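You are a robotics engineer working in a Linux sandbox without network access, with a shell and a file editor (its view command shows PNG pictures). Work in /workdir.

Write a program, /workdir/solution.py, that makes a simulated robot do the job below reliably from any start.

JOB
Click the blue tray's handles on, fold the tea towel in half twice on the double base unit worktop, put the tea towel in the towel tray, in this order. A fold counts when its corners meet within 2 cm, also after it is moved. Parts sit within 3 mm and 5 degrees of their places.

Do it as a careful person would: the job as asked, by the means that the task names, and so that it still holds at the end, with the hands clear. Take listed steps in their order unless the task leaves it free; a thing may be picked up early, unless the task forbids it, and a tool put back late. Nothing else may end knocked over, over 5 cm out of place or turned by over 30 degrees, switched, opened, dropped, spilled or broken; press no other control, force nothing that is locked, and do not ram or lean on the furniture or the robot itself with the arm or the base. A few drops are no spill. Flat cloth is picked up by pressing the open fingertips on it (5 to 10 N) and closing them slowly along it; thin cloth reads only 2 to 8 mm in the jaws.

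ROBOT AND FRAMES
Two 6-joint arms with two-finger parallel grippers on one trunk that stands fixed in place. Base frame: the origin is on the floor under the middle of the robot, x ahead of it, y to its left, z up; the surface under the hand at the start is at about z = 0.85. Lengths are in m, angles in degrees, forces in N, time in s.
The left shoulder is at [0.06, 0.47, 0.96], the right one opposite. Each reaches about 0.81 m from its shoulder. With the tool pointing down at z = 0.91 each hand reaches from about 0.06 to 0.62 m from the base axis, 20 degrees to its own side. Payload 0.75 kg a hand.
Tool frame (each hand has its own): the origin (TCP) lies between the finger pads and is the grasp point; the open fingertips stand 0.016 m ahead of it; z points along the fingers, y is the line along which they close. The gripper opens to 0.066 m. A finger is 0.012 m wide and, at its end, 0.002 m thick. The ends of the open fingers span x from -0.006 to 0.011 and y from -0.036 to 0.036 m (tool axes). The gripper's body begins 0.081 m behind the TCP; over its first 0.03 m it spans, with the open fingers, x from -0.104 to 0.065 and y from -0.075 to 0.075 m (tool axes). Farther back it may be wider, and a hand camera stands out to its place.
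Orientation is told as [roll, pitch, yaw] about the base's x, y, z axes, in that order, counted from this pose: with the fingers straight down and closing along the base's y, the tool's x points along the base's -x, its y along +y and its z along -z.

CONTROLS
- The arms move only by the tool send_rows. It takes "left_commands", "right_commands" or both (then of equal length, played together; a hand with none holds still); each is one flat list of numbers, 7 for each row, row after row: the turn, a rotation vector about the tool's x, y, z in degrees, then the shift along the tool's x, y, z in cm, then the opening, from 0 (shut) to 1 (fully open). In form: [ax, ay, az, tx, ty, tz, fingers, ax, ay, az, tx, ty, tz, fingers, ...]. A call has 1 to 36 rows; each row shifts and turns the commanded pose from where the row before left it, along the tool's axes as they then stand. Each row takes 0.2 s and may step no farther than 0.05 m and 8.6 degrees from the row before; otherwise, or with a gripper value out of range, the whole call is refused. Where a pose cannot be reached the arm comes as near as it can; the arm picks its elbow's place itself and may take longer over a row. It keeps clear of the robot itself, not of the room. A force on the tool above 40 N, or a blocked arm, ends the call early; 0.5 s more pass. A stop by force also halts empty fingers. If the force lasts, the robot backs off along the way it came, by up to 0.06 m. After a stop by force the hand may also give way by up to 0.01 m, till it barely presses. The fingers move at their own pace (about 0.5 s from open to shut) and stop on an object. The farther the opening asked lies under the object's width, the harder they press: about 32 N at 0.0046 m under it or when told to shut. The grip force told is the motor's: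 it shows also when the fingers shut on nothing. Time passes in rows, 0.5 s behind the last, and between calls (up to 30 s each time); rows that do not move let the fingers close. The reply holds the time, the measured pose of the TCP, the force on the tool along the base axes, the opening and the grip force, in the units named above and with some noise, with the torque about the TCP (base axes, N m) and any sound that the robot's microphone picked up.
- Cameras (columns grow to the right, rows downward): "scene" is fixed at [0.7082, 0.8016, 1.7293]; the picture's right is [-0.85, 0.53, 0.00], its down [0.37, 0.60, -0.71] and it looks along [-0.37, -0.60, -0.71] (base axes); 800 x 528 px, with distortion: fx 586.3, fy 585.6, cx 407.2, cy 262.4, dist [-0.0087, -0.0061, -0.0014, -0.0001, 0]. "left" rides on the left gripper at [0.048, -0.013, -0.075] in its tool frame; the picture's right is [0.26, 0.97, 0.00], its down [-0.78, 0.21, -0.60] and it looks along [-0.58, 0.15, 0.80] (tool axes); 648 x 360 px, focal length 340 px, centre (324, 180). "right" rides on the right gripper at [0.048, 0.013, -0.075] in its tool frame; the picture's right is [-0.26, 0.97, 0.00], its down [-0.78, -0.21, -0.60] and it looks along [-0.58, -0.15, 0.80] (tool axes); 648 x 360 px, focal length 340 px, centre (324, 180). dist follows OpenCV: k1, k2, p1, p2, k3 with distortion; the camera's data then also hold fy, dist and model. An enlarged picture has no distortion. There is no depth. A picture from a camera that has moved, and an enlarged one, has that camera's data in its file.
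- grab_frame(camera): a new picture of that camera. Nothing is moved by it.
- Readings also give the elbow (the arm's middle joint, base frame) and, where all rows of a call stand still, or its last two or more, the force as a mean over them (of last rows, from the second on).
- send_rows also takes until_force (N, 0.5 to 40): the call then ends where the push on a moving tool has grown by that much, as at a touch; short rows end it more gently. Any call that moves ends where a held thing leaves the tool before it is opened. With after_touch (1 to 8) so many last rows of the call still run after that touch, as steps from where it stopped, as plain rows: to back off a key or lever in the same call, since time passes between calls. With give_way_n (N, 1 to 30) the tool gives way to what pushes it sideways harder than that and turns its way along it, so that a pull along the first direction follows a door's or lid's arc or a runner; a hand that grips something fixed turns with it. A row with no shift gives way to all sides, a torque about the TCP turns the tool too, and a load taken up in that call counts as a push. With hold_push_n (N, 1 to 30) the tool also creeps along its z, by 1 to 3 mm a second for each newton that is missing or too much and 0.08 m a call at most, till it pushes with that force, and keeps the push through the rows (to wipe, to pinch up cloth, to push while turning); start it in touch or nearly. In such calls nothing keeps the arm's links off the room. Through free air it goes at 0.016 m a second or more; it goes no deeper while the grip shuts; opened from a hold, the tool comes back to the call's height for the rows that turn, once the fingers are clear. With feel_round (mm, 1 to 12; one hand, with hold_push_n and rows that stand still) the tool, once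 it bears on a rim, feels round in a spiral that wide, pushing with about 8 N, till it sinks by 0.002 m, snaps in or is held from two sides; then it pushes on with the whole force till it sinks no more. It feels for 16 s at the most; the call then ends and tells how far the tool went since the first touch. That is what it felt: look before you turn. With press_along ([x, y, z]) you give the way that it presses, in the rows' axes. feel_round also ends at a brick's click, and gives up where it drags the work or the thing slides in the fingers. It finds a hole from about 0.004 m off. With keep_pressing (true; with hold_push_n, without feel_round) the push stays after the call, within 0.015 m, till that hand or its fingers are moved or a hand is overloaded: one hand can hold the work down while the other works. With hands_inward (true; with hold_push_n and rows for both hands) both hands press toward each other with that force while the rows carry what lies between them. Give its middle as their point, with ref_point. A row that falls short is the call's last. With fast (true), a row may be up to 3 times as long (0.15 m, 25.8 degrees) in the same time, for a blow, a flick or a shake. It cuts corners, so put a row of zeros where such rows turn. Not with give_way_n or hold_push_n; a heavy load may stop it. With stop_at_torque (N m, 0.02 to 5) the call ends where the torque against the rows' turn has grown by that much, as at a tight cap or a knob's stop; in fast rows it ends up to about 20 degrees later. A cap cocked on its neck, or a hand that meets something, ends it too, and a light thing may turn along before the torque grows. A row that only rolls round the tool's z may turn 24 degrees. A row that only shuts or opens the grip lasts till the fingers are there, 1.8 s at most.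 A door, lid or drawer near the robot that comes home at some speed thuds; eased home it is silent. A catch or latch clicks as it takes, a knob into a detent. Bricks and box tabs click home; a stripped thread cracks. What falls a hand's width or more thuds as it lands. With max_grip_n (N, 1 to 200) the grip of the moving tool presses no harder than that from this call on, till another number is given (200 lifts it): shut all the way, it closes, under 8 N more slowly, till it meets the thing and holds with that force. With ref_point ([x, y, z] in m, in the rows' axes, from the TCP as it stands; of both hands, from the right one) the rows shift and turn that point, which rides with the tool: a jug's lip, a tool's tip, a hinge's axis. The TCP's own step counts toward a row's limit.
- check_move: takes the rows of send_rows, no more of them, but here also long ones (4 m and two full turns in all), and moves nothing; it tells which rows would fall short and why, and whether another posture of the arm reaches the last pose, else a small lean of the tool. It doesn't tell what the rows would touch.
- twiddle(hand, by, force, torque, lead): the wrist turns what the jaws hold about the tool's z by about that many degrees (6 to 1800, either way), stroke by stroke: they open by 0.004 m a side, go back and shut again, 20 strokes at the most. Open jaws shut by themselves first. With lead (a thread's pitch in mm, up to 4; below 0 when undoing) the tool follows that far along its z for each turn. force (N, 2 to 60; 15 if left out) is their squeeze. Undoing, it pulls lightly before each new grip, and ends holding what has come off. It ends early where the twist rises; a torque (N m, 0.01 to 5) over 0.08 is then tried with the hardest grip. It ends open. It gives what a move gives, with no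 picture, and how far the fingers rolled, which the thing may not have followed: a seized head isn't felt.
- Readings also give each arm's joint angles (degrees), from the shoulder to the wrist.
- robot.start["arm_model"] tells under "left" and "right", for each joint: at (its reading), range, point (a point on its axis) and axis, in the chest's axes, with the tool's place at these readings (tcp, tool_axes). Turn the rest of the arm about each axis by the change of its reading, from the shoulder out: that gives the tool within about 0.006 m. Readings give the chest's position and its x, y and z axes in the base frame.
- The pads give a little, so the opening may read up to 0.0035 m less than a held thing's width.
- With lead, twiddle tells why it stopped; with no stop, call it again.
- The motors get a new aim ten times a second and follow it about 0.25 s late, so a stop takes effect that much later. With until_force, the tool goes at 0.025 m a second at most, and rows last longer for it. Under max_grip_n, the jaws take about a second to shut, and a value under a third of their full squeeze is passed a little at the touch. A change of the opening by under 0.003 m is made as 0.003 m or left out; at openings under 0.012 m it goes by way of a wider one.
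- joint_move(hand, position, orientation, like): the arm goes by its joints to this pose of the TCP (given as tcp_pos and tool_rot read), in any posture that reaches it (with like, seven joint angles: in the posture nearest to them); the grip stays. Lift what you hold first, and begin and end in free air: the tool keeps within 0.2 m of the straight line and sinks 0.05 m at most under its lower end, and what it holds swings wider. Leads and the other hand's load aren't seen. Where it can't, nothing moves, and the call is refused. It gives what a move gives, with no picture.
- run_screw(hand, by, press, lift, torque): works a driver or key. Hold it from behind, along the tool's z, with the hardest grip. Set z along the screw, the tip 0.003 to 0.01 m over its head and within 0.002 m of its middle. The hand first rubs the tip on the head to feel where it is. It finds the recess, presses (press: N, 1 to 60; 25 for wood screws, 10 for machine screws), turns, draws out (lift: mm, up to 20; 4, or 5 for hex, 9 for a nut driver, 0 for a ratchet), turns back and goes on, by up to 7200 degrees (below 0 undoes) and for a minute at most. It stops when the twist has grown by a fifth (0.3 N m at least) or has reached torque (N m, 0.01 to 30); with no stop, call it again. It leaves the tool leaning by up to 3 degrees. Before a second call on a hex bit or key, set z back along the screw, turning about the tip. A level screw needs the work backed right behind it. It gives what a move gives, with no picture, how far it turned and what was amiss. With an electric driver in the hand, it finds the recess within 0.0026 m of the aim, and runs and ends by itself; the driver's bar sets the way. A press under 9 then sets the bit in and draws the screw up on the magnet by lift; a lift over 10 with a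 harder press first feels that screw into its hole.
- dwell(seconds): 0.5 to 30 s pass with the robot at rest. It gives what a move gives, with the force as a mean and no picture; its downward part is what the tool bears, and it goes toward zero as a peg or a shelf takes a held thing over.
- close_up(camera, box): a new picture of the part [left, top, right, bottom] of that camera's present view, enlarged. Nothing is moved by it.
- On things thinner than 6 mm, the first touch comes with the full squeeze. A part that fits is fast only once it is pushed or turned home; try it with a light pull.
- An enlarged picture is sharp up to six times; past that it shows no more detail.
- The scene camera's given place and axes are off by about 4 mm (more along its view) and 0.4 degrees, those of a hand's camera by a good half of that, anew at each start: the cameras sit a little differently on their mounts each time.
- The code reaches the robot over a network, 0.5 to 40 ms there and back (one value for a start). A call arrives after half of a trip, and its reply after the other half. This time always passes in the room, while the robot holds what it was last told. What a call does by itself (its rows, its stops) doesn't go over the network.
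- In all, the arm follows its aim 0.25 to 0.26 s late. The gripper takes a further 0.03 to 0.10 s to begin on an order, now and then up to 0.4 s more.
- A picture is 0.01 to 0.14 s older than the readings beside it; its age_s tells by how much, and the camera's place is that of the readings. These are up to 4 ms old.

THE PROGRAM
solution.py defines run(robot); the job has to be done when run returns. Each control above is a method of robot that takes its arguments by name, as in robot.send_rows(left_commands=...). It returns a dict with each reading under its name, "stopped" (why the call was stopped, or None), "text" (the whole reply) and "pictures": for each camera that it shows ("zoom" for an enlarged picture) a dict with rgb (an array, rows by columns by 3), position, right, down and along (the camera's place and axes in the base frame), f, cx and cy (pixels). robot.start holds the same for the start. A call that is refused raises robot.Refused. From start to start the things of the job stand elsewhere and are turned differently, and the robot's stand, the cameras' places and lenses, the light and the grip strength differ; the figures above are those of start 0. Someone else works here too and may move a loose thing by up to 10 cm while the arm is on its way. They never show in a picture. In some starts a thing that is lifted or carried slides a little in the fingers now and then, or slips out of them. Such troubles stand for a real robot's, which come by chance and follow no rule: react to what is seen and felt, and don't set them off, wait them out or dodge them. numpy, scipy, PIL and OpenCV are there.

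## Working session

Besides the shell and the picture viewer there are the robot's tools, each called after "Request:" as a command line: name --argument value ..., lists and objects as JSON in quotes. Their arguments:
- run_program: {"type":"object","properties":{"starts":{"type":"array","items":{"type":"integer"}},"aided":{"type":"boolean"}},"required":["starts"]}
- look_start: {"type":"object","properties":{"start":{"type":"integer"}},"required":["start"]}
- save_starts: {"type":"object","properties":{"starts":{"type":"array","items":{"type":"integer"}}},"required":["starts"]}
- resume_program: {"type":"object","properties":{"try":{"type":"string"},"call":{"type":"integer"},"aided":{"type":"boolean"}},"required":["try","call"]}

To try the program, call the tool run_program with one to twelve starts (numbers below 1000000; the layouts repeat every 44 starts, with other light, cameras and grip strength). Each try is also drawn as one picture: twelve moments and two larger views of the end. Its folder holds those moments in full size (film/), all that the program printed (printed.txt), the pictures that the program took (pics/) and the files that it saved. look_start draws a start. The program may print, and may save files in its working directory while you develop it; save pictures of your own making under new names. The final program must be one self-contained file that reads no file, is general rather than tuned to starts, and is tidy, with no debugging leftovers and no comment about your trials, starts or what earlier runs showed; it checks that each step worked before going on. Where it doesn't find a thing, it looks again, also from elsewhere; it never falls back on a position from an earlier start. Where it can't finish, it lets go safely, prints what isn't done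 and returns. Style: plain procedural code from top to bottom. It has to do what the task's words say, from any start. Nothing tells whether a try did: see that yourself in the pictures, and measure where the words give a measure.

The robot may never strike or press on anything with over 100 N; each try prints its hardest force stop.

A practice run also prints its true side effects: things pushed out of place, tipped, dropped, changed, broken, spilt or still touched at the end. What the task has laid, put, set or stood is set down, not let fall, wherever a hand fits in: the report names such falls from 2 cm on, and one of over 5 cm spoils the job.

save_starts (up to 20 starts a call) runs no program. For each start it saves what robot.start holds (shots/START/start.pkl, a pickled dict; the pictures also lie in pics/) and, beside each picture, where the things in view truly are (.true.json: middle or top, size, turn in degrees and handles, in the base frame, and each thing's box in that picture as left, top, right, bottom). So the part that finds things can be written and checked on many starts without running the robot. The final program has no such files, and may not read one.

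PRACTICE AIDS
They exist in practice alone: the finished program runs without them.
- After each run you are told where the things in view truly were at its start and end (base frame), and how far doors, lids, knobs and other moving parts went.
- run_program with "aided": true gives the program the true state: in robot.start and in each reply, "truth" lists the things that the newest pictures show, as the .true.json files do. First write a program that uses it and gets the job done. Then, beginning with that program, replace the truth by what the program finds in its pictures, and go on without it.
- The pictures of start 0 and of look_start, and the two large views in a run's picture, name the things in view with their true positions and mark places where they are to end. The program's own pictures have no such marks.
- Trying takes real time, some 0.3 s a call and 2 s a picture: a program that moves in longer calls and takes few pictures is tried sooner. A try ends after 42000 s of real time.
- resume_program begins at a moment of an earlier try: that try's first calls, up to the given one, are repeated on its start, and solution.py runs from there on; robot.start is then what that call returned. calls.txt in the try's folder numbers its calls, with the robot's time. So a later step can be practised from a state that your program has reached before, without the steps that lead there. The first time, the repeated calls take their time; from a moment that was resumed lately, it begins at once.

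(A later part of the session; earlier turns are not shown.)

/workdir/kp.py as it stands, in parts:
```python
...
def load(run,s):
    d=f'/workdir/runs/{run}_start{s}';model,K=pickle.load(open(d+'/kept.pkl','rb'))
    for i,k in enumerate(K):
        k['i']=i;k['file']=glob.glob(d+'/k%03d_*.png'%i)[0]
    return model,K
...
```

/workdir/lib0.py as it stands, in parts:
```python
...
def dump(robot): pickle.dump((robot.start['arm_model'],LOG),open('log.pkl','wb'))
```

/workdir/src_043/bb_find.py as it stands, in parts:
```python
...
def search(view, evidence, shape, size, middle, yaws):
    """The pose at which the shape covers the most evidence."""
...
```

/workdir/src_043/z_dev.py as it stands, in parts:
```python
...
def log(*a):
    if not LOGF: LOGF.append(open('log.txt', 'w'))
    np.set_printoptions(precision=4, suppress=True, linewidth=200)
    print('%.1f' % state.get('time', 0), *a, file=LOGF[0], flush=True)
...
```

View /workdir/v/m.png

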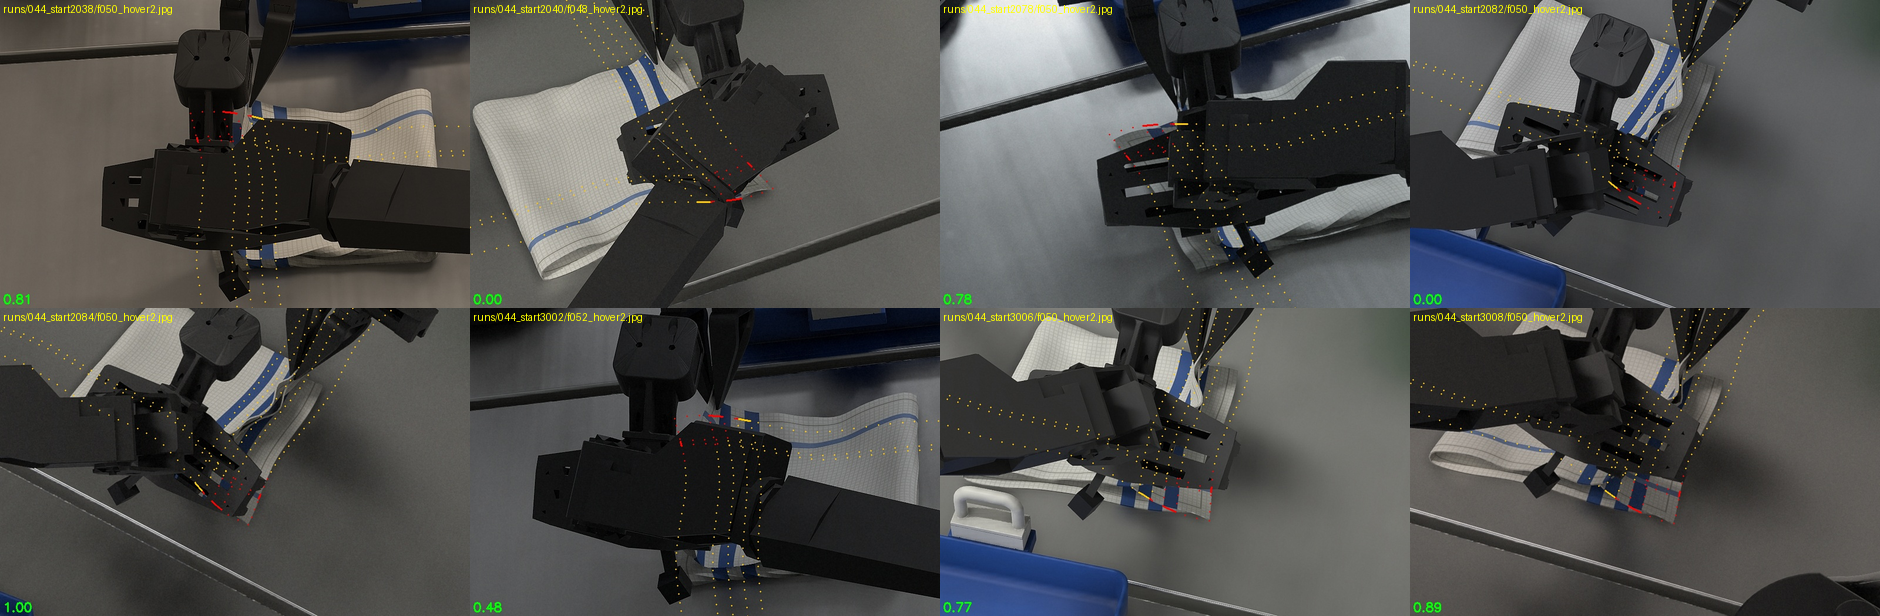

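```bash
cd /workdir; python dec.py 041 042 2>/dev/null; python st3.py 040 041 042; cat st6.py; diff src_042/d_cloth.py src/d_cloth.py | grep -v '#DEV' | cut -c1-220
```

```text
                  mx    my    ex    ey   m1x   m1y   m2x   m2y    hx    hy   tex   tey   dnx   dny fallx fally   plx   ply   trx   trz  lagx  lagy   yaw  free
041_start2024    3.0   1.0   1.5   0.0   4.0   4.0   2.0  -1.0   1.0   1.0   9.5  -2.0  -2.0 -10.5  24.0  -6.5 -24.0 -13.0   1.0 -16.5   8.0   6.0  -8.4 354.0
041_start2027   -2.0  -3.0   0.0  -2.5  12.0   8.0   6.0  -4.0  -1.0   1.0  12.3   0.7  -2.0  -9.5  24.0  -9.5 -25.0 -16.0   3.0 -18.0   3.0  -8.0 -16.9 353.0
041_start2030    0.0  -1.0   0.5  -2.0   5.0   4.0   5.0  -2.0  -1.0   2.0  10.1  -1.1   0.0  -4.0  22.0 -11.0 -22.0 -12.0  -3.5 -14.5   5.0   9.0  -8.3 354.0
041_start2033   -1.0  -1.0   0.5  -2.5   7.0   4.0   5.0  -3.0   0.0   2.0   9.3   3.5  -3.5  -8.0  21.5  -8.0 -20.0 -17.0  -0.5 -14.0   3.0  -1.0 -13.3 355.0
041_start2036   -1.0  -6.0  -1.0  -4.0   8.0   6.0   4.0  -2.0   2.0   2.0   6.5  -3.7  -3.0 -13.0  19.0  -9.0 -20.0 -16.0   4.0 -16.5   2.0  -2.0 -11.6 355.0
041_start2039    8.0   0.0   2.5   0.0   5.0   3.0  -1.0  -1.0   0.0   2.0  11.8  -0.8  -2.0 -12.5  25.0  -6.5 -23.0 -16.0   0.5 -16.5  10.0  10.0 -10.1 354.0
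041_start2042    4.0   2.0   1.0  -0.5   2.0   2.0   2.0  -2.0   1.0   1.0  10.7   5.6   0.0  -4.0  23.0  -7.0 -23.0 -15.0  -3.5 -15.0   5.0  -1.0  -6.9 353.0
041_start2045    4.0  -3.0   0.5  -2.5   5.0   3.0   3.0  -3.0   0.0   2.0  12.9  -0.8  -1.0 -10.0  25.0  -7.0 -22.0 -14.0   2.5 -16.0   3.0  -4.0 -10.2 354.0
041_start2048    3.0  -3.0   0.5  -3.5   6.0   4.0   3.0   0.0   2.0   1.0  11.2   3.3  -1.0  -8.0  24.0  -6.0 -24.0 -15.0   1.0 -16.0   7.0   4.0 -10.0 355.0
041_start2051   -5.0  -1.0   1.5  -3.0   8.0   4.0   6.0  -3.0  -1.0   2.0   7.6   1.8  -1.0  -4.5  18.0 -11.5 -21.0 -15.0  -1.5 -12.5   3.0   0.0 -13.8 356.0
041_start2054    3.0  -2.0   0.0  -2.0   6.0   5.0   1.0  -2.0   0.0   1.0  11.5   2.2  -2.0 -10.0  24.0  -7.0 -22.0 -17.0   2.0 -16.0   7.0   6.0 -10.4 353.0
041_start2057    5.0   0.0   1.0  -3.0   3.0   2.0   1.0  -1.0  -1.0   1.0  11.4   3.0  -2.0  -6.5  24.0  -5.5 -20.0 -13.0  -1.5 -13.0   4.0  -3.0  -9.6 354.0
042_start2025   -1.0   1.0   1.5  -1.0  -1.0   0.0   5.0  -1.0   1.0   1.0   9.5   0.6  -2.0 -10.5  23.0  -4.5 -21.0 -14.0   0.0 -15.0   5.0  -1.0  -7.3 354.0
042_start2027    4.0  -4.0   0.0  -4.0   2.0   1.0   4.0   1.0   1.0   1.0  12.9   0.2  -1.0 -10.5  25.0  -4.5 -19.0 -14.0   4.0 -17.5   5.0  10.0  -5.8 353.0
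042_start2030   -3.0  -4.0   0.5  -2.5   2.0   1.0   2.0   1.0  -2.0   1.0   6.8   2.9  -2.0 -10.5  20.0  -4.5 -22.0 -16.0   3.0 -16.0   5.0  -3.0  -8.6 355.0
042_start2031   -5.0  -2.0   0.5  -3.0  -1.0   0.0   9.0   1.0   0.0   1.0   9.2   2.1   0.0  -9.5  20.0  -3.5 -18.0 -14.0   1.5 -13.5   3.0   1.0  -5.5 357.0
042_start2038    1.0   2.0   0.5  -1.5   3.0   3.0   5.0  -3.0   0.0   1.0  11.9   4.2  -2.5  -5.5  25.5  -6.5 -22.0 -14.0  -3.0 -13.0   8.0   5.0 -10.1 354.0
042_start2039    2.0  -3.0   2.5  -1.0  -1.0   1.0  -1.0   1.0  -3.0   1.0   8.8  -0.2  -2.5 -11.0  23.5  -5.0 -23.0 -14.0  -1.5 -15.5   8.0  10.0  -7.7 354.0
042_start2040   -2.0   3.0   0.5  -3.0   1.0   1.0   4.0   0.0  -1.0   1.0   8.0   6.2  -0.5  -7.0  20.5  -2.0 -21.0 -14.0   2.0 -15.0   8.0   5.0  -5.4 355.0
042_start2047   -4.0  -3.0   0.5  -3.0   1.0   1.0   6.0  -1.0   0.0   0.0   7.2  -0.9  -1.0 -11.5  18.0  -7.5 -20.0 -16.0   4.5 -15.0   6.0   1.0 -10.5 357.0
042_start2051    3.0   0.0   1.0  -3.0   1.0   1.0   3.0   0.0   0.0   1.0  10.7   7.1  -1.0  -7.0  23.0  -4.0 -23.0 -16.0  -1.0 -15.0   5.0   7.0  -9.6 353.0
042_start2059    0.0  -6.0   1.0  -2.5   1.0   0.0   4.0   0.0   0.0   2.0   8.5  -0.6  -2.0 -12.5  22.0  -5.5 -21.0 -16.0   3.0 -15.5   7.0   8.0  -6.4 354.0
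042_start2063    0.0   2.0   2.5  -1.5   0.0   0.0   3.0  -4.0   0.0   1.0   6.6  -1.8  -3.0  -9.5  21.0  -9.5 -23.0 -15.0   0.0 -17.0   5.0   1.0  -9.9 354.0
042_start2065   -3.0  -1.0   0.5  -1.5   2.0   1.0   4.0   1.0   1.0   2.0   6.1   2.2   1.0  -5.5  17.0  -7.5 -21.0 -14.0   0.5 -13.0   5.0   5.0  -5.6 355.0
mean             0.5  -1.3   0.8  -2.2   3.4   2.5   3.5  -1.2  -0.0   1.3   9.6   1.4  -1.5  -8.8  22.2  -6.6 -21.7 -14.8   0.7 -15.2   5.4   2.7  -9.2 354.4
sd               3.3   2.4   0.8   1.1   3.2   2.1   2.2   1.6   1.1   0.5   2.1   2.7   1.1   2.7   2.4   2.3   1.6   1.3   2.3   1.5   2.0   5.0   2.8   1.1
corr along      0.52 -0.77 -0.21 -0.24  0.24  0.22 -0.42  0.21  0.13  0.22  0.38 -0.39 -0.21 -0.55  0.39  0.03 -0.05 -0.24  0.40 -0.49  0.02  0.18 -0.07 -0.31
along 1.4333333333333333 2.465972875402773
           f: along 0 1 2 | shift along 0 1 2 | shift across 0 1 2 | over | tabs held | tabs hang | sink | w | f e
040 2024    32)  12   1  14 |   0  -2  -2 |   2   2   3 |  32  25  38  21 |  35  27  40  18 |  34  27  41  18 |   0  -1  -2 | 0.0034 | 17.3 14.5
040 2027    32)  12  -2   9 |  10   9   8 |   3   5   6 |  33  23  34  21 |  35  23  36  11 |  34  23  36  11 |   0  -1  -1 | 0.0035 | 17.9 24.4
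040 2030    32)  12  -2  10 |  -0  -3  -2 |   5   5   4 |  33  24  36  22 |  34  24  38  21 |  35  25  39  22 |   1   0  -1 | 0.0036 | 18.5 20.6
040 2033    32)  13   4  13 |  -2  -2  -2 |   2   5   7 |  26  23  32  17 |  31  26  37  15 |  31  25  37  15 |   1   0  -2 | 0.0037 | 15.1 13.6
040 2036    32)  12   2  13 |  -1  -6  -5 |   1   4   2 |  30  23  35  19 |  28  20  33  13 |  29  21  34  14 |  -1   1   3 | 0.0037 | 16.8 16.1
040 2039    32)  15   3  13 |  -3  -3  -3 |   4   5   6 |  31  24  35  20 |  33  24  37  14 |  34  25  38  16 |   3   1   3 | 0.0035 | 16.8 14.8
040 2042    32)  14   4  14 |  -0  -3  -3 |   1   2   3 |  31  26  36  19 |  32  26  37  14 |  30  24  35  13 |  -1   0   0 | 0.0035 | 17.1 15.1
040 2045    32)  12   4  15 |   2   0   0 |  -1   1   1 |  29  23  34  18 |  27  21  35  12 |  27  21  35  13 |   1   2   3 | 0.0037 | 16.9 15.8
040 2048    32)  14   2  11 |  -1  -4  -4 |   2   2   3 |  28  20  31  17 |  30  22  35  13 |  30  21  34  13 |   1  -3  -1 | 0.0035 | 17.3 15.8
040 2051    32)  13   4  16 |  -2  -2  -3 |   1  -0   1 |  27  22  33  16 |  32  27  40  15 |  31  26  39  14 |   1  -2  -5 | 0.0033 | 18.7 15.5
040 2054    32)  14   1  11 |  -1  -1  -1 |   1   3   4 |  28  19  30  16 |  27  18  32  11 |  28  19  32  10 |   0   0   2 | 0.0038 | 18.5 16.4
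040 2057    32)  16   8  17 |  -2  -3  -3 |  -1   2   3 |  26  22  31  14 |  30  26  37  13 |  30  25  36  12 |   1  -1  -4 | 0.0035 | 19.7 17.2
041 2024   rt 0  13   2  13 |   0  -4  -4 |   4   2   5 |  28  21  32  17 |  29  21  34  12 |  28  20  33  12 |   0  -2  -1 | 0.0034 | 18.4 16.1
041 2027   rt 1  13   3  11 |   2  -1   0 |  -1   2   1 |  31  24  34  19 |  29  23  34  14 |  29  22  34  14 |   1   2   3 | 0.0038 | 16.3 15.8
041 2030   rt 0  13   1  13 |  -1  -2  -2 |   2   4   3 |  32  23  35  20 |  32  24  38  16 |  33  24  37  16 |   1   0  -1 | 0.0036 | 15.7 14.2
041 2033   rt 1  13   2  12 |  -0  -2  -3 |   3   2   4 |  30  22  33  18 |  29  21  34  13 |  29  21  33  12 |  -1   1   1 | 0.0037 | 18.6 15.1
041 2036   rt 0  14   6  15 |  -0   0   1 |   3   3   3 |  26  23  33  16 |  29  25  36   9 |  30  25  36  10 |   0   2  -1 | 0.0035 | 18.6 18.0
041 2039   rt 1  15   9  18 |  -1  -8  -7 |   2   5   3 |  25  21  31  13 |  22  20  31   5 |  23  20  31   6 |   2   2   4 | 0.0035 | 20.4 16.8
041 2042   rt 0  14   3  13 |  -2  -4  -3 |   2   0   2 |  29  21  32  17 |  24  18  30   9 |  23  16  28   7 |   0   3   6 | 0.0035 | 18.8 16.8
041 2045   rt 1  14   7  16 |   1  -2  -2 |   0   4   4 |  24  21  31  13 |  25  22  33   7 |  26  22  33   8 |   0   2   1 | 0.0037 | 18.7 16.8
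041 2048   rt 0  14   7  16 |  -1  -5  -5 |   3   4   5 |  28  24  34  16 |  29  26  36  12 |  30  27  37  13 |   0  -1   0 | 0.0035 | 18.5 14.5
041 2051   rt 1  13  -1   8 |  -2  -4  -3 |   1  -0   1 |  32  21  32  20 |  35  24  37  19 |  35  24  37  19 |   1  -1  -3 | 0.0035 | 17.8 19.9
041 2054   rt 0  14   6  14 |  -0  -2  -1 |  -1   1   4 |  26  21  31  15 |  26  20  32  10 |  26  20  31   9 |   0   2   1 | 0.0038 | 19.9 15.9
041 2057   rt 1  14   7  15 |  -0  -3  -3 |   2   3   5 |  27  23  31  16 |  30  25  35  12 |  29  25  35  12 |   2   1   0 | 0.0035 | 18.6 17.1
042 2025   rt 0  13   0   9 |   1  -0   0 |   1   2   4 |  31  22  32  20 |  31  21  34  15 |  31  20  33  14 |   1   0   1 | 0.0036 | 15.1 15.4
042 2027   rt 0  15   8  18 |  -1  -3  -3 |   2   1   1 |  29  25  34  15 |  30  26  38  11 |  29  26  38  11 |   1   0  -1 | 0.0035 | 20.3 16.9
042 2030   rt 0  11   0  12 |   0  -5  -5 |   3   7   5 |  31  23  35  20 |  30  22  35  16 |  30  22  35  16 |   0   0   1 | 0.0036 | 14.8 17.4
042 2031   rt 0  14  -0   8 |   0  -3  -2 |   2   3   3 |  31  23  31  20 |  34  25  35  18 |  33  24  34  17 |  -1  -1  -3 | 0.0036 | 15.9 17.7
042 2038   rt 0  13   0  11 |  -0  -3  -4 |   3   2   3 |  31  24  35  20 |  27  20  33  14 |  26  18  31  13 |  -2   0   2 | 0.0036 | 16.6 16.1
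042 2039   rt 0  15   6  16 |  -1  -2  -3 |   3   4   5 |  28  25  35  17 |  30  25  36  12 |  31  26  38  13 |   1   0   2 | 0.0032 | 18.5 16.2
042 2040   rt 0  12  -3   7 |  -0  -2  -2 |   3   4   4 |  31  21  31  21 |  33  21  34  19 |  31  19  32  17 |   1   0   1 | 0.0036 | 15.3 16.9
042 2047   rt 0  13   1  10 |  -1  -2  -2 |   1  -1   0 |  29  23  33  19 |  32  25  36  16 |  34  25  36  18 |  -2  -1  -1 | 0.0036 | 14.2 15.3
042 2051   rt 0  11   2  12 |   1  -2  -2 |  -1  -1   1 |  29  23  34  18 |  33  28  40  17 |  33  28  40  17 |   1   1  -2 | 0.0033 | 17.0 14.4
042 2059   rt 0  14   6  16 |   1  -4  -3 |   2   3   3 |  25  21  31  13 |  25  19  31   8 |  24  18  30   7 |   0   2   4 | 0.0035 | 19.2 16.2
042 2063   rt 0  14   1  11 |  -1  -5  -5 |   3   3   3 |  30  20  30  19 |  31  21  33  14 |  30  20  32  13 |   1   1   0 | 0.0037 | 16.3 17.7
042 2065   rt 0  17   3   9 |  -6  -2  -1 |  -1   5   4 |  33  26  33  19 |  17  28  38  20 |  16  29  38  19 |  -1   1  -6 | 0.0050 | 16.8 15.6
f mean [[13.441433827359354, 3.538807208959118, 0.16666666666666682], [2.8790187163663696, 1.5080742229101618, 5.666666666666669], [12.804206709232101, 0.21298725494844262, 10.500000000000004]] 
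f sd [[1.2, 2.0, 0.4], [3.1, 2.5, 0.8], [2.8, 3.8, 1.9]]
import re,glob,sys,json,pickle,numpy as np
np.set_printoptions(linewidth=220,suppress=True,precision=1)
def arr(s): return np.array(json.loads(s),float)
A=r'(\[[-\d, \[\]]*\])'
def T(k):
    t=[t for t in k['truth'] or [] if t['name']=='tea towel']
    return t[0] if t else None
def pk(t):
    c=np.array(t['own_corners']); d=c.mean(0)[:2]-np.array(t['centre'][:2]); b=np.arctan2(d[1],d[0])
    R=np.array([[np.cos(b),np.sin(b),0],[-np.sin(b),np.cos(b),0],[0,0,1]])
    return (c-c[3])@R.T*1000
for d in sorted(sum([glob.glob('runs/%s_*'%a) for a in sys.argv[1:]],[])):
    m,K=pickle.load(open(d+'/kept.pkl','rb'));L=open(d+'/log.txt').read()
    f=[k for k in K if k['tag']=='fold2' and T(k)];e=[k for k in K if k['tag']=='end' and T(k)]
    if not f or not e: continue
    f,e=pk(T(f[0])),pk(T(e[-1]))
    over=arr(re.findall(r'BROUGHT.* over %s'%A,L)[-1]);held=arr(re.search(r'HELD3 max \d+ %s %s'%(A,A),L)[2])
    fm=lambda v:' '.join('%3.0f'%x for x in v)
    g=lambda t:re.findall(r'%s r err %s F %s'%(t,A,A),L)[-1]
    print('%-10s'%d[5:].replace('_start',' '),'edge',re.findall(r'EDGE (\S+)',L)[-1].rjust(3),'look',fm(arr(re.findall(r'LOOK take3.*scene %s'%A,L)[-1])),'| under',fm(arr(g('under')[0])),'| lifted',fm(arr(g('lifted')[0])),'F',fm(arr(g('lifted')[1])),'| shut',fm(arr(g('shut')[0])),'| gain',fm(-held[:,2]-over),'| shift',fm((e-f)[:3,0]),'|',fm((e-f)[:3,1]),'| y',fm(held[:,0]))
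171a172,173
>     if share < 0.5:
>         return None
217,220c219,221
< # The usual way from the right fingertips to the held corners; it changes less in the grip than the view before it tells.
< TAB = np.array([-0.0183, -0.017, 0])
< SECOND_LEAD = np.array([-0.0028, -0.0007, 0])
< DRAG = np.array([0.004, 0.0025, 0])
---
> # The strip's length from its far corner to the middle of the held ones, how far that middle usually lies to the side of the
> # right fingertips, and how far off the goal the hands let go.
> STRIP_LENGTH, ASIDE, SECOND_LEAD = 0.374, -0.017, np.array([0, -0.0034, 0])
226,227c227,228
<     Gives the strip's far end, the spot of it that lies over the lower corner, the way from the right fingertips to the middle of the
<     held corners and how far the right hand's view differs from the scene camera's; or None."""
---
>     Gives the strip's far end, the spot of it that lies over the lower corner, how far the middle of the held corners lies to the
>     side of the right fingertips and how far the right hand's view differs from the scene camera's; or None."""
246c247,248
<                 return far_end, spot_of(far_end, on(low, FAR_LEFT)), on(ends['right'], pair) - tip('right'), on(ends['right'], pair) - on(near_end, pair)
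---
>                 seen = on(ends['right'], pair)
>                 return far_end, spot_of(far_end, on(low, FAR_LEFT)), (seen - tip('right'))[1], seen - on(near_end, pair)
253c255
< def fold_again(robot, end, under, tab, drift):
---
> def fold_again(robot, end, under, aside, drift):
254a257,260
>     def look(layer, shown, shift, spin):
>         return locate(scene_view(robot, on(layer, NEAR_LEFT + [0.04, -0.04]), 0.14), layer, NEAR_LEFT, shown, shift, spin)
> 
260,261c266
<     end = end[0] + back + 0.008 * X, end[1]
<     end, share = locate(scene_view(robot, on(end, NEAR_LEFT + [0.04, -0.04]), 0.14), end, NEAR_LEFT, left_end, 0.015, 5)
---
>     end, share = look((end[0] + back + 0.008 * X, end[1]), left_end, 0.015, 5)
263c268,271
<     pair, target = flat(starts['right'] + TAB + (tab - TAB) * [0.4, 0.6, 0] + 0.006 * X), on(end, (NEAR_LEFT + under) / 2)
---
>     gripped = STRIP_LENGTH - np.linalg.norm(flat(on(end, NEAR_LEFT)) - flat(starts['right']))
>     if share < 0.5 or not 0 < gripped < 0.04:
>         return None
>     pair, target = flat(starts['right'] + [-gripped, ASIDE + 0.6 * (aside - ASIDE), 0]), on(end, (NEAR_LEFT + under) / 2)
270c278
<     dragged, share = locate(scene_view(robot, on(end, NEAR_LEFT + [0.04, -0.04]), 0.14), (end[0] + DRAG, end[1]), NEAR_LEFT, around(NEAR_LEFT, 0.05), 0.004, 1)
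---
>     dragged, share = look(end, around(NEAR_LEFT, 0.05), 0.004, 1)
273c281
<         goals = {hand: goal + on(dragged, NEAR_LEFT) - on(end, NEAR_LEFT) - DRAG for hand, goal in goals.items()}
---
>         goals = {hand: goal + on(dragged, NEAR_LEFT) - on(end, NEAR_LEFT) for hand, goal in goals.items()}
```

```bash
cd /workdir; ls runs/*/k*hover2_r.png 2>/dev/null | awk -F/ '{print $2}' | tr '\n' ' '; echo; ls runs/*/k*_r.png | sed 's/.*k[0-9]*_//' | sort | uniq -c
cat > reg4.py <<'E'
import re,glob,sys,json,pickle,numpy as np,itertools
np.set_printoptions(linewidth=220,suppress=True,precision=2)
def arr(s): return np.array(json.loads(s),float)
A=r'(\[[-\d, \[\]]*\])'
D=[]
for d in sorted(sum([glob.glob('runs/%s_*'%a) for a in sys.argv[1:]],[])):
    L=open(d+'/log.txt').read()
    t=re.search(r'TAB2 ([\d.]+) plain %s far end lag %s free length (\d+) true \(tool\) %s far vs truth %s under %s drift %s'%((A,)*6),L)
    r=re.search(r'RES2 .* miss %s tip-low %s tab %s hand %s low moved (\[.*?\]) (\[.*?\]) (\[.*?\]) yaw (\S+)'%((A,)*4),L)
    if not t or not r: continue
    plain,lag,free,true,far,under,drift=arr(t[2]),arr(t[3]),float(t[4]),arr(t[5]),arr(t[6]),arr(t[7]),arr(t[8])
    miss,tl,tab,hand,m1,m2,m3=[arr(r[i]) for i in range(1,8)];yaw=float(r[8])
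    e=(far+under)/2
    # fingertip at release relative to the seen far end (in my frame)
    rel=tl[:2]+m2+m1-e
    y=miss[:2]-rel    # what the policy has to predict
    seg=L[L.rfind('LOOK take2 left'):L.find('TAB2')]
    sh=re.search(r'shut l err %s F %s w (\S+) r err %s F %s w (\S+)'%((A,)*4),seg)
    un=re.search(r'under l err %s F %s w (\S+) r err %s'%((A,)*3),seg)
    tu=re.findall(r'TURNED off %s true over %s'%(A,A),L)[-1]
    ll=arr(re.search(r'left [\d.]+ vs scene %s'%A,seg)[1])
    D.append(dict(n=d[5:],run=int(d[5:8]),yx=y[0],yy=y[1],ply=plain[1],free=free,yaw=yaw,lagx=lag[0],lagy=lag[1],drx=drift[0],dry=drift[1],drz=drift[2],llx=ll[0],lly=ll[1],llz=ll[2],
      sx=arr(sh[4])[0],sy=arr(sh[4])[1],sz=arr(sh[4])[2],lsx=arr(sh[1])[0],lsy=arr(sh[1])[1],lsz=arr(sh[1])[2],w=1000*float(sh[6]),ux=arr(un[4])[0],uy=arr(un[4])[1],uz=arr(un[4])[2],
      off=arr(tu[0])[0,0],off2=arr(tu[0])[1,0],T_tz=tl[2],T_m1x=m1[0],T_m1y=m1[1],T_m2x=(m2+m3)[0],T_m2y=(m2+m3)[1],T_trx=true.mean(0)[0],T_trz=true.mean(0)[2],T_ex=e[0],T_ey=e[1],T_dnx=tab.mean(0)[0],T_dny=tab.mean(0)[1],T_over=arr(tu[1]).mean()))
K=[k for k in D[0] if k not in('n','run','yx','yy')]
G=lambda k:np.array([d[k] for d in D],float)
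runs=G('run')
for nm,y in (('x',G('yx')),('y',G('yy')),('along',0.48*G('yx')-0.88*G('yy'))):
    old=(runs<42)
    y=y+ (0.48*G('T_m1x')-0.88*G('T_m1y') if nm=='along' else G('T_m1'+nm))*old
    y=y.copy(); y[old]+=y[~old].mean()-y[old].mean() if old.any() else 0
    print(nm,'n',len(y),'mean %.1f sd %.2f'%(y.mean(),y.std()))
    print('  ',*['%s %.2f'%(k,np.corrcoef(y,G(k))[0,1]) for k in K if abs(np.corrcoef(y,G(k))[0,1])>0.25])
    O=[k for k in K if not k.startswith('T_')]
    for n in (1,2,3,4):
        best=[]
        for ks in itertools.combinations(O,n):
            X=np.c_[np.ones(len(y)),np.transpose([G(k)-G(k).mean() for k in ks])];H=X@np.linalg.pinv(X)
            best.append((np.sqrt(np.mean(((y-H@y)/(1-np.diag(H)))**2)),ks,np.linalg.pinv(X)@y))
        best.sort(key=lambda b:b[0])
        for b in best[:2]: print('     loo %.2f'%b[0],b[1],b[2])
pickle.dump(D,open('/tmp/D.pkl','wb'))
E
python reg4.py 040 041 042 044
```

```text
   1225 cal_r.png
     23 clicked_r.png
     49 down_r.png
      1 gone_r.png
    289 handle_r.png
    289 held_r.png
      1 hover_r.png
     88 land1_r.png
     71 land2_r.png
      1 open_r.png
    288 over_r.png
     55 pressed_r.png
     32 pulled_r.png
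      3 start_r.png
    169 take1_r.png
    168 take2_r.png
    146 take3_r.png
    291 tongue_r.png
x n 44 mean 15.7 sd 3.66
   ply 0.31 free -0.53 yaw 0.33 lagx 0.43 lagy 0.30 drx -0.38 sx 0.30 sz -0.35 off2 -0.32 T_m1x -0.27 T_m2x -0.58 T_trx -0.39 T_ex 0.39 T_ey 0.46
     loo 3.30 ('free',) [15.7  -1.18]
     loo 3.48 ('lagx',) [15.7   0.81]
     loo 2.99 ('free', 'lagx') [15.7  -1.14  0.77]
     loo 3.04 ('free', 'yaw') [15.7  -1.24  0.51]
     loo 2.72 ('free', 'lagx', 'sz') [15.7  -1.07  0.82 -1.06]
     loo 2.84 ('free', 'lagx', 'off2') [15.7  -1.02  0.83 -0.51]
     loo 2.58 ('free', 'lagx', 'lly', 'sz') [15.7  -1.11  0.86 -0.49 -1.15]
     loo 2.64 ('free', 'lagx', 'dry', 'sz') [15.7  -0.98  0.79 -0.54 -1.26]
y n 44 mean -17.1 sd 3.11
   ply 0.34 yaw 0.27 dry -0.56 ux -0.32 off2 -0.45 T_tz -0.26 T_m2x -0.31 T_trx -0.59 T_trz 0.36 T_ey 0.42 T_dny 0.63
     loo 2.71 ('dry',) [-17.08  -1.19]
     loo 2.92 ('off2',) [-17.08  -0.71]
     loo 2.49 ('ply', 'dry') [-17.08   0.71  -1.2 ]
     loo 2.51 ('dry', 'off2') [-17.08  -1.05  -0.57]
     loo 2.41 ('ply', 'dry', 'off2') [-17.07   0.53  -1.09  -0.42]
     loo 2.46 ('dry', 'sy', 'off2') [-17.07  -1.18  -0.6   -0.46]
     loo 2.35 ('ply', 'dry', 'llz', 'off2') [-17.07   0.61  -1.14  -0.61  -0.49]
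     loo 2.36 ('ply', 'dry', 'lsy', 'off2') [-17.07   0.54  -1.12   0.66  -0.5 ]
along n 44 mean 22.6 sd 2.65
   dry 0.43 llx -0.28 sx 0.34 off2 0.25 T_m2y 0.28 T_trx 0.36 T_trz -0.44 T_dny -0.57
     loo 2.49 ('dry',) [22.56  0.79]
     loo 2.60 ('sx',) [22.56  0.95]
     loo 2.42 ('dry', 'sx') [22.56  0.72  0.8 ]
     loo 2.44 ('free', 'dry') [22.56 -0.45  0.87]
     loo 2.37 ('free', 'dry', 'llx') [22.56 -0.51  0.85 -0.47]
     loo 2.38 ('dry', 'sx', 'sy') [22.56  0.8   0.84  0.52]
     loo 2.32 ('free', 'dry', 'llx', 'w') [22.56 -0.57  0.78 -0.52  5.03]
     loo 2.34 ('free', 'dry', 'llx', 'sy') [22.56 -0.5   0.91 -0.43  0.38]
```

```bash
cd /workdir; cat > reg5.py <<'E'
import re,glob,sys,json,pickle,numpy as np,itertools
np.set_printoptions(linewidth=220,suppress=True,precision=2)
def arr(s): return np.array(json.loads(s),float)
A=r'(\[[-\d, \[\]]*\])'
def T(k):
    t=[t for t in k['truth'] or [] if t['name']=='tea towel']
    return t[0] if t else None
def pk(t):
    c=np.array(t['own_corners']); d=c.mean(0)[:2]-np.array(t['centre'][:2]); b=np.arctan2(d[1],d[0])
    R=np.array([[np.cos(b),np.sin(b),0],[-np.sin(b),np.cos(b),0],[0,0,1]])
    return (c-c[3])@R.T*1000
D=[]
for d in sorted(sum([glob.glob('runs/%s_*'%a) for a in sys.argv[1:]],[])):
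    m,K=pickle.load(open(d+'/kept.pkl','rb'));L=open(d+'/log.txt').read()
    f=[k for k in K if k['tag']=='fold2' and T(k)];e=[k for k in K if k['tag']=='end' and T(k)]
    if not f or not e: continue
    f,e=pk(T(f[0])),pk(T(e[-1]))
    over=arr(re.findall(r'BROUGHT.* over %s'%A,L)[-1]);held=arr(re.search(r'HELD3 max \d+ %s %s'%(A,A),L)[2])
    g=lambda t:[arr(x) for x in re.findall(r'%s r err %s F %s'%(t,A,A),L)[-1]]
    s=(e-f); sh=(s[1,0]+s[2,0]-s[0,0])/2
    hang=-arr(re.search(r'tabs %s w (\S+)'%A,L)[1])
    u,l,z=g('under'),g('lifted'),g('shut')
    lk=arr(re.findall(r'LOOK take3.*scene %s'%A,L)[-1]); br=arr(re.findall(r'BROUGHT %s'%A,L)[-1])
    pinch=(hang[1]+hang[2]-hang[0]-hang[3])/2-(f[1,0]+f[2,0]-f[0,0])/2
    print(d[5:],'%5.1f'%sh,'pinch %5.1f rest %5.1f'%(pinch,sh-pinch),'under',u[0],'lifted',l[0],l[1],'shut',z[0],z[1],'gain',(hang-over))
    D.append(dict(y=sh,ux=u[0][0],uz=u[0][2],lx=l[0][0],lz=l[0][2],sx=z[0][0],sy=z[0][1],sz=z[0][2],dz=z[0][2]-l[0][2],Fx=l[1][0],Fz=l[1][2],sFz=z[1][2],lkx=lk[0],lky=lk[1],lkz=lk[2],brx=br[0],T_a=(f[1,0]+f[2,0]-f[0,0])/2,T_over=over.mean(),T_gain=(hang-over).mean(),T_hang=hang.mean(),T_pinch=pinch,T_z=f[2,2]))
D=[d for d in D if d['y']<3]
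G=lambda k:np.array([d[k] for d in D],float)
K=[k for k in D[0] if k!='y'];y=G('y')
print(len(y),y.mean(),y.std());print(*['%s %.2f'%(k,np.corrcoef(y,G(k))[0,1]) for k in K])
for O in ([k for k in K if not k.startswith('T_')],K):
  for n in (1,2,3):
    best=[]
    for ks in itertools.combinations(O,n):
        X=np.c_[np.ones(len(y)),np.transpose([G(k)-G(k).mean() for k in ks])];H=X@np.linalg.pinv(X)
        best.append((np.sqrt(np.mean(((y-H@y)/(1-np.diag(H)))**2)),ks,np.linalg.pinv(X)@y))
    best.sort(key=lambda b:b[0])
    for b in best[:2]: print('     loo %.2f'%b[0],b[1],b[2])
E
python reg5.py 040 041 042 044; grep -h "^0.0 start\|^[0-9.]* start\|THIRD" runs/039_*/log.txt | head -12
```

```text
040_start2024  -2.1 pinch   6.3 rest  -8.4 under [ 2.  0. -1.] lifted [-1. -1. -7.] [-1.  1. -4.] shut [ 0. -1. -2.] [0. 4. 0.] gain [ 2.  2.  3. -3.]
040_start2027   3.9 pinch   9.6 rest  -5.7 under [-1. -1.  0.] lifted [ 1. -2. -8.] [ 0.  0. -2.] shut [ 0. -1. -1.] [ 0.  0. -1.] gain [  1.   0.   2. -10.]
040_start2030  -2.2 pinch   5.7 rest  -7.9 under [-5.  2.  2.] lifted [ 1. -4. -9.] [ 0.  0. -4.] shut [ 1.  0. -1.] [0. 1. 0.] gain [2. 1. 3. 0.]
040_start2033  -1.1 pinch   5.9 rest  -7.0 under [ 3. -2. -1.] lifted [-1.  0. -7.] [-1.  0. -3.] shut [ 1.  0. -2.] [1. 2. 0.] gain [ 5.  2.  5. -2.]
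040_start2036  -5.2 pinch   4.4 rest  -9.6 under [ 5. -1. -2.] lifted [ -2.  -2. -10.] [ 0. -1. -3.] shut [-1.  1.  3.] [1. 7. 1.] gain [-1. -2. -1. -5.]
040_start2039  -1.5 pinch   5.9 rest  -7.4 under [ 2. -2. -2.] lifted [-4. -1. -7.] [ 0. -1. -3.] shut [3. 1. 3.] [1. 3. 0.] gain [ 3.  1.  3. -4.]
040_start2042  -2.9 pinch   6.5 rest  -9.4 under [ 3. -2. -2.] lifted [ 0. -2. -7.] [ 0. -1. -4.] shut [-1.  0.  0.] [ 1. -1.  1.] gain [-1. -2. -1. -6.]
040_start2045  -0.9 pinch   4.8 rest  -5.8 under [ 2. -1. -1.] lifted [-1. -2. -9.] [-2. -2. -2.] shut [1. 2. 3.] [1. 7. 1.] gain [-2. -2.  1. -5.]
040_start2048  -3.5 pinch   6.4 rest  -9.8 under [ 4. -2. -3.] lifted [-2.  1. -8.] [ 0. -1. -3.] shut [ 1. -3. -1.] [0. 0. 0.] gain [ 2.  1.  3. -4.]
040_start2051  -2.0 pinch   6.5 rest  -8.5 under [ 0. -1. -4.] lifted [ 1. -1. -1.] [-3. -9.  0.] shut [ 1. -2. -5.] [-1. -2.  0.] gain [ 4.  4.  6. -2.]
040_start2054  -0.9 pinch   7.2 rest  -8.1 under [ 1. -2. -2.] lifted [  0.  -3. -10.] [-1. -2. -3.] shut [0. 0. 2.] [1. 2. 0.] gain [ 0.  0.  2. -6.]
040_start2057  -2.1 pinch   4.7 rest  -6.9 under [-3. -2.  0.] lifted [ 2.  1. -2.] [-2. -7.  0.] shut [ 1. -1. -4.] [ 2.  6. -1.] gain [ 4.  3.  5. -2.]
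041_start2024  -4.4 pinch   5.3 rest  -9.7 under [ 2. -2. -1.] lifted [-1.  0. -8.] [ 0.  0. -4.] shut [ 0. -2. -1.] [ 0. -2. -1.] gain [ 0. -1.  1. -5.]
041_start2027  -0.9 pinch   5.7 rest  -6.6 under [ 1. -1. -1.] lifted [-2. -2. -8.] [-1.  0. -3.] shut [1. 2. 3.] [1. 3. 0.] gain [-2. -2.  0. -5.]
041_start2030  -1.2 pinch   5.7 rest  -6.9 under [-2.  1.  2.] lifted [  0.  -3. -11.] [ 0.  1. -3.] shut [ 1.  0. -1.] [1. 5. 0.] gain [ 1.  1.  2. -4.]
041_start2033  -2.1 pinch   6.1 rest  -8.2 under [ 1. -3.  0.] lifted [-1. -1. -7.] [ 0.  0. -2.] shut [-1.  1.  1.] [-1. -2.  1.] gain [-1. -1.  0. -6.]
041_start2036   0.6 pinch   7.2 rest  -6.6 under [ 5. -2. -2.] lifted [-3. -2. -7.] [ 0. -1. -3.] shut [ 0.  2. -1.] [1. 8. 0.] gain [ 4.  2.  3. -6.]
041_start2039  -6.8 pinch   5.1 rest -11.9 under [ 0. -3. -1.] lifted [ -2.   0. -10.] [ 0.  0. -3.] shut [2. 2. 4.] [0. 2. 0.] gain [-2. -1.  0. -7.]
041_start2042  -2.5 pinch   5.7 rest  -8.3 under [ 2. -3. -2.] lifted [ -1.  -2. -10.] [ 1. -1. -3.] shut [0. 3. 6.] [ 0.  3. -1.] gain [ -6.  -5.  -4. -10.]
041_start2045  -2.7 pinch   5.5 rest  -8.3 under [ 1. -1. -1.] lifted [-1. -2. -7.] [-1. -3. -2.] shut [0. 2. 1.] [2. 8. 0.] gain [ 2.  1.  2. -5.]
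041_start2048  -4.4 pinch   6.6 rest -11.0 under [-3. -1.  0.] lifted [ 0. -1. -8.] [-1.  0. -3.] shut [ 0. -1.  0.] [1. 2. 0.] gain [ 2.  3.  3. -3.]
041_start2051  -2.7 pinch   6.6 rest  -9.3 under [-2. -1. -1.] lifted [ 2.  0. -2.] [-2. -8. -1.] shut [ 1. -1. -3.] [1. 0. 0.] gain [ 3.  3.  5. -1.]
041_start2054  -1.3 pinch   4.8 rest  -6.0 under [ 0. -2. -1.] lifted [  0.  -3. -11.] [-1. -2. -2.] shut [0. 2. 1.] [ 2. 10.  0.] gain [ 0. -1.  0. -6.]
041_start2057  -3.2 pinch   5.4 rest  -8.6 under [-2.  0.  1.] lifted [-2.  0. -7.] [-2. -5. -1.] shut [2. 1. 0.] [ 3.  8. -1.] gain [ 2.  2.  4. -4.]
042_start2025  -0.5 pinch   6.1 rest  -6.6 under [ 2. -1.  0.] lifted [-1. -3. -9.] [ 0. -1. -3.] shut [1. 0. 1.] [0. 3. 0.] gain [ 0. -2.  1. -6.]
042_start2027  -2.8 pinch   6.8 rest  -9.5 under [-2.  0. -2.] lifted [ 2. -1. -6.] [ 1. -2. -3.] shut [ 1.  0. -1.] [1. 5. 0.] gain [ 0.  1.  4. -4.]
042_start2030  -5.4 pinch   5.2 rest -10.6 under [-2. -1.  1.] lifted [ 1. -2. -8.] [-1.  1. -2.] shut [0. 0. 1.] [ 1. -2. -1.] gain [-1. -1.  0. -4.]
042_start2031  -2.5 pinch   6.9 rest  -9.5 under [ 0. -1. -1.] lifted [ 0. -1. -4.] [-2. -7. -1.] shut [-1. -1. -3.] [0. 0. 1.] gain [ 2.  1.  3. -3.]
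042_start2038  -3.1 pinch   6.0 rest  -9.0 under [ 2. -2. -1.] lifted [ -1.  -3. -10.] [ 0. -3. -2.] shut [-2.  0.  2.] [ 0. -1.  0.] gain [-5. -6. -4. -7.]
042_start2039  -2.3 pinch   6.5 rest  -8.8 under [ 4. -1. -1.] lifted [-4. -1. -7.] [ 0. -1. -4.] shut [1. 0. 2.] [1. 5. 0.] gain [ 3.  1.  3. -4.]
042_start2040  -1.8 pinch   5.0 rest  -6.8 under [ 0.  0. -1.] lifted [-1. -1. -7.] [-1.  0. -3.] shut [1. 0. 1.] [ 1.  0. -1.] gain [ 0. -2.  1. -4.]
042_start2047  -1.7 pinch   5.4 rest  -7.2 under [ 2. -1. -1.] lifted [ 1.  0. -6.] [ 0. -1. -3.] shut [-2. -1. -1.] [0. 3. 0.] gain [ 5.  2.  3. -1.]
042_start2051  -2.6 pinch   7.2 rest  -9.8 under [ 0. -3. -1.] lifted [-1.  0. -6.] [-2. -6.  0.] shut [ 1.  1. -2.] [ 3. 10.  0.] gain [ 4.  5.  6. -1.]
042_start2059  -4.3 pinch   4.4 rest  -8.8 under [ 0. -1. -1.] lifted [-1. -1. -8.] [-1. -1. -3.] shut [0. 2. 4.] [ 1.  5. -1.] gain [-1. -3. -1. -6.]
042_start2063  -4.1 pinch   5.6 rest  -9.7 under [0. 0. 0.] lifted [-1. -2. -7.] [ 0.  0. -3.] shut [1. 1. 0.] [1. 5. 0.] gain [ 0.  0.  2. -6.]
042_start2065   1.6 pinch  18.4 rest -16.7 under [ 0. -3.  0.] lifted [ 1. -1. -2.] [-2. -8. -1.] shut [-1.  1. -6.] [2. 6. 0.] gain [-17.   3.   5.   0.]
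044_start2038  -1.6 pinch   6.6 rest  -8.2 under [ 2. -1. -1.] lifted [-1. -2. -7.] [ 0. -5. -2.] shut [-1.  1. -1.] [2. 9. 0.] gain [ 0. -1.  1. -8.]
044_start2040  -4.0 pinch   5.4 rest  -9.4 under [-1.  0.  0.] lifted [-1. -2. -8.] [ 0.  1. -2.] shut [1. 1. 0.] [0. 6. 0.] gain [-2. -1.  0. -4.]
044_start2078  -2.6 pinch   5.5 rest  -8.1 under [2. 1. 0.] lifted [ 0. -1. -6.] [-1.  0. -2.] shut [-1. -1. -2.] [0. 0. 0.] gain [-1. -1.  0. -5.]
044_start2082  -4.4 pinch   7.0 rest -11.4 under [ 2. -1.  2.] lifted [ -2.  -5. -15.] [-1. -1. -3.] shut [-1.  3.  7.] [ 0.  0. -1.] gain [ -8.  -8.  -6. -11.]
044_start2084  -3.6 pinch   6.4 rest -10.1 under [ 1. -2. -2.] lifted [ 3. -2. -9.] [ 0.  0. -2.] shut [0. 1. 1.] [1. 2. 0.] gain [-2. -2.  0. -7.]
044_start3002  -2.3 pinch   4.6 rest  -6.9 under [ 2. -1.  0.] lifted [  0.  -3. -10.] [ 0. -3. -1.] shut [-2.  2.  2.] [0. 0. 0.] gain [-4. -4. -2. -8.]
044_start3006  -6.3 pinch   5.0 rest -11.3 under [ 2. -2.  0.] lifted [ -1.  -4. -14.] [ 0. -1. -2.] shut [-1.  4.  8.] [1. 9. 0.] gain [-6. -6. -4. -8.]
044_start3008  -1.9 pinch   5.6 rest  -7.5 under [ 0.  0. -1.] lifted [ 0. -1. -7.] [ 0.  0. -3.] shut [1. 0. 0.] [1. 3. 0.] gain [-1. -2.  0. -5.]
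43 -2.6132889516559312 1.662396571620969
ux 0.10 uz -0.11 lx 0.04 lz 0.38 sx 0.03 sy -0.11 sz -0.46 dz -0.44 Fx -0.20 Fz 0.09 sFz 0.17 lkx -0.12 lky 0.04 lkz -0.13 brx -0.03 T_a -0.08 T_over 0.10 T_gain 0.29 T_hang 0.30 T_pinch 0.47 T_z 0.10
     loo 1.56 ('sz',) [-2.61 -0.27]
     loo 1.57 ('dz',) [-2.61 -0.14]
     loo 1.49 ('sy', 'sz') [-2.61  0.5  -0.45]
     loo 1.54 ('ux', 'sz') [-2.61  0.2  -0.31]
     loo 1.43 ('ux', 'sy', 'sz') [-2.61  0.22  0.54 -0.51]
     loo 1.44 ('sy', 'sz', 'Fz') [-2.61  0.67 -0.56 -0.42]
     loo 1.56 ('sz',) [-2.61 -0.27]
     loo 1.57 ('dz',) [-2.61 -0.14]
     loo 1.47 ('T_gain', 'T_pinch') [-2.61  0.18  0.38]
     loo 1.49 ('sy', 'sz') [-2.61  0.5  -0.45]
     loo 1.43 ('ux', 'sy', 'sz') [-2.61  0.22  0.54 -0.51]
     loo 1.44 ('sy', 'sz', 'Fz') [-2.61  0.67 -0.56 -0.42]
0.0 start [0.0, 0.012, 29]
0.0 start [0.0, 0.012, 29]
0.0 start [0.0, 0.012, 29]
0.0 start [0.0, 0.012, 29]
0.0 start [0.0, 0.012, 29]
0.0 start [0.0, 0.012, 29]
0.0 start [-0.001, 0.011, 36]
0.0 start [-0.001, 0.011, 36]
0.0 start [-0.001, 0.011, 36]
0.0 start [-0.001, 0.011, 36]
0.0 start [-0.001, 0.011, 36]
0.0 start [-0.001, 0.011, 36]
```

```bash
cd /workdir; for d in runs/039_*; do head -1 $d/log.txt | tr '\n' ' '; echo $d; done; python reg5.py 039 2>/dev/null | head -13; python st3.py 039
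```

```text
0.0 start [0.0, 0.012, 29] runs/039_start881
0.0 start [0.0, 0.012, 29] runs/039_start887
0.0 start [0.0, 0.012, 29] runs/039_start894
0.0 start [0.0, 0.012, 29] runs/039_start900
0.0 start [0.0, 0.012, 29] runs/039_start905
0.0 start [0.0, 0.012, 29] runs/039_start913
0.0 start [-0.001, 0.011, 36] runs/039_start927
0.0 start [-0.001, 0.011, 36] runs/039_start933
0.0 start [-0.001, 0.011, 36] runs/039_start937
0.0 start [-0.001, 0.011, 36] runs/039_start940
0.0 start [-0.001, 0.011, 36] runs/039_start959
0.0 start [-0.001, 0.011, 36] runs/039_start964
039_start881  -3.9 pinch   6.7 rest -10.5 under [-1.  0.  0.] lifted [-1. -2. -6.] [-1. -4. -1.] shut [0. 1. 0.] [1. 4. 0.] gain [ 0.  1.  3. -6.]
039_start887  -2.1 pinch   7.9 rest -10.1 under [-2. -2. -2.] lifted [ 0.  0. -1.] [-2. -8.  0.] shut [ 0.  0. -4.] [2. 4. 0.] gain [ 1.  2.  4. -5.]
039_start894  -1.1 pinch  11.8 rest -13.0 under [ 2. -1. -2.] lifted [-1.  1. -5.] [-2. -6.  0.] shut [ 0.  0. -3.] [1. 7. 0.] gain [ 2.  3.  6. -3.]
039_start900  -2.9 pinch   7.4 rest -10.3 under [ 0. -1. -2.] lifted [-2.  0. -4.] [-1. -6.  0.] shut [ 0.  1. -2.] [1. 7. 0.] gain [ 4.  4.  6. -1.]
039_start905  -2.9 pinch   5.2 rest  -8.1 under [ 2. -2.  0.] lifted [-2. -2. -5.] [-1. -6. -1.] shut [-1.  1.  0.] [1. 3. 0.] gain [ 1.  1.  2. -3.]
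039_start913  -2.2 pinch   7.1 rest  -9.3 under [0. 0. 2.] lifted [-1.  0. -3.] [-2. -6. -1.] shut [ 2. -1. -4.] [2. 7. 2.] gain [ 4.  6.  8. -3.]
039_start927  -2.7 pinch   4.5 rest  -7.3 under [-1. -1. -1.] lifted [-1.  1. -7.] [ 0. -1. -3.] shut [2. 0. 1.] [1. 5. 1.] gain [ 1.  2.  2. -1.]
039_start933  -1.7 pinch   6.9 rest  -8.6 under [ 2. -2. -2.] lifted [-2.  0. -7.] [ 0.  0. -3.] shut [1. 0. 0.] [ 0. -3.  0.] gain [-1. -1.  0. -8.]
039_start937  -2.6 pinch   5.2 rest  -7.8 under [ 0. -2. -1.] lifted [-1.  1. -4.] [-2. -6. -1.] shut [ 2. -1. -2.] [2. 2. 0.] gain [ 1.  0.  3. -5.]
039_start940  -4.7 pinch   9.6 rest -14.3 under [-2.  0.  0.] lifted [-1.  0. -9.] [ 0.  2. -2.] shut [ 3. -1.  0.] [1. 2. 0.] gain [-12.  -3.  -1.  -3.]
039_start959  -3.9 pinch   5.2 rest  -9.1 under [-1. -2. -1.] lifted [-1.  0. -8.] [ 0.  1. -3.] shut [0. 0. 3.] [ 0. -1.  0.] gain [-3. -3. -3. -7.]
039_start964  -3.6 pinch   4.6 rest  -8.2 under [ 0. -1. -1.] lifted [ -1.   1. -10.] [-2. -3. -1.] shut [-1.  1.  1.] [2. 5. 0.] gain [-1.  0.  1. -4.]
12 -2.8618181599016843 0.9620971959862764
           f: along 0 1 2 | shift along 0 1 2 | shift across 0 1 2 | over | tabs held | tabs hang | sink | w | f e
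039 881     29]  12   3  15 |   2  -3  -3 |   4   5   5 |  28  21  33  17 |  29  24  37  12 |  28  22  36  11 |   0   1   0 | 0.0034 | 19.3 18.4
039 887     29]  13   3  12 |   1  -2  -1 |   0  -2   0 |  30  24  33  19 |  33  28  39  16 |  31  26  37  14 |   0   0  -4 | 0.0031 | 18.4 17.0
039 894     29]  14  -2   4 |  -1  -3  -1 |   2  -1   2 |  29  21  28  18 |  33  26  35  17 |  31  24  34  15 |   0   0  -3 | 0.0035 | 21.6 18.0
039 900     29]  14   0  11 |   1  -2  -3 |   2   3   2 |  33  23  35  20 |  37  27  40  19 |  37  27  41  19 |   0   1  -2 | 0.0032 | 15.2 17.7
039 905     29]  15   5  12 |   0  -3  -3 |   1  -1   0 |  32  25  33  19 |  32  26  35  15 |  33  26  35  16 |  -1   1   0 | 0.0035 | 15.7 15.6
039 913     29]  13   6  16 |   1  -1  -2 |   1  -2  -0 |  24  18  28  12 |  29  25  37  10 |  28  24  36   9 |   2  -1  -4 | 0.0033 | 19.3 17.0
039 927     36]  12   1  14 |  -1  -3  -3 |   2   3   4 |  30  21  35  18 |  30  22  37  15 |  31  23  37  17 |   2   0   1 | 0.0036 | 17.3 15.4
039 933     36]  14   2  11 |   0  -2  -1 |   3   2   3 |  31  22  32  19 |  32  23  34  13 |  30  21  32  11 |   1   0   0 | 0.0034 | 16.5 16.2
039 937     36]  15   5  13 |   0  -3  -2 |   2   0   3 |  27  20  28  15 |  29  22  32  11 |  28  20  31  10 |   2  -1  -2 | 0.0034 | 18.8 17.5
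039 940     36]  12  -2   9 |  -2  -6  -5 |   2   3   4 |  34  24  36  23 |  23  24  38  21 |  22  21  35  20 |   3  -1   0 | 0.0034 | 15.3 19.1
039 959     36]  14   3  13 |  -3  -5  -6 |   3  -1   1 |  29  22  33  18 |  28  20  32  13 |  26  19  30  11 |   0   0   3 | 0.0036 | 15.6 14.4
039 964     36]  16   6  14 |   1  -3  -3 |   3   4   4 |  30  22  30  14 |  27  21  29   9 |  29  22  31  10 |  -1   1   1 | 0.0035 | 17.0 17.0
f mean [[13.759413295057149, 2.213954560864859, 0.33333333333333365], [2.4742199535211706, 6.324410429929162, 5.750000000000006], [12.01143633426689, 4.1144452940122145, 10.666666666666677]] 
f sd [[1.2, 2.7, 0.5], [2.6, 2.8, 2.0], [3.1, 3.2, 2.7]]
```

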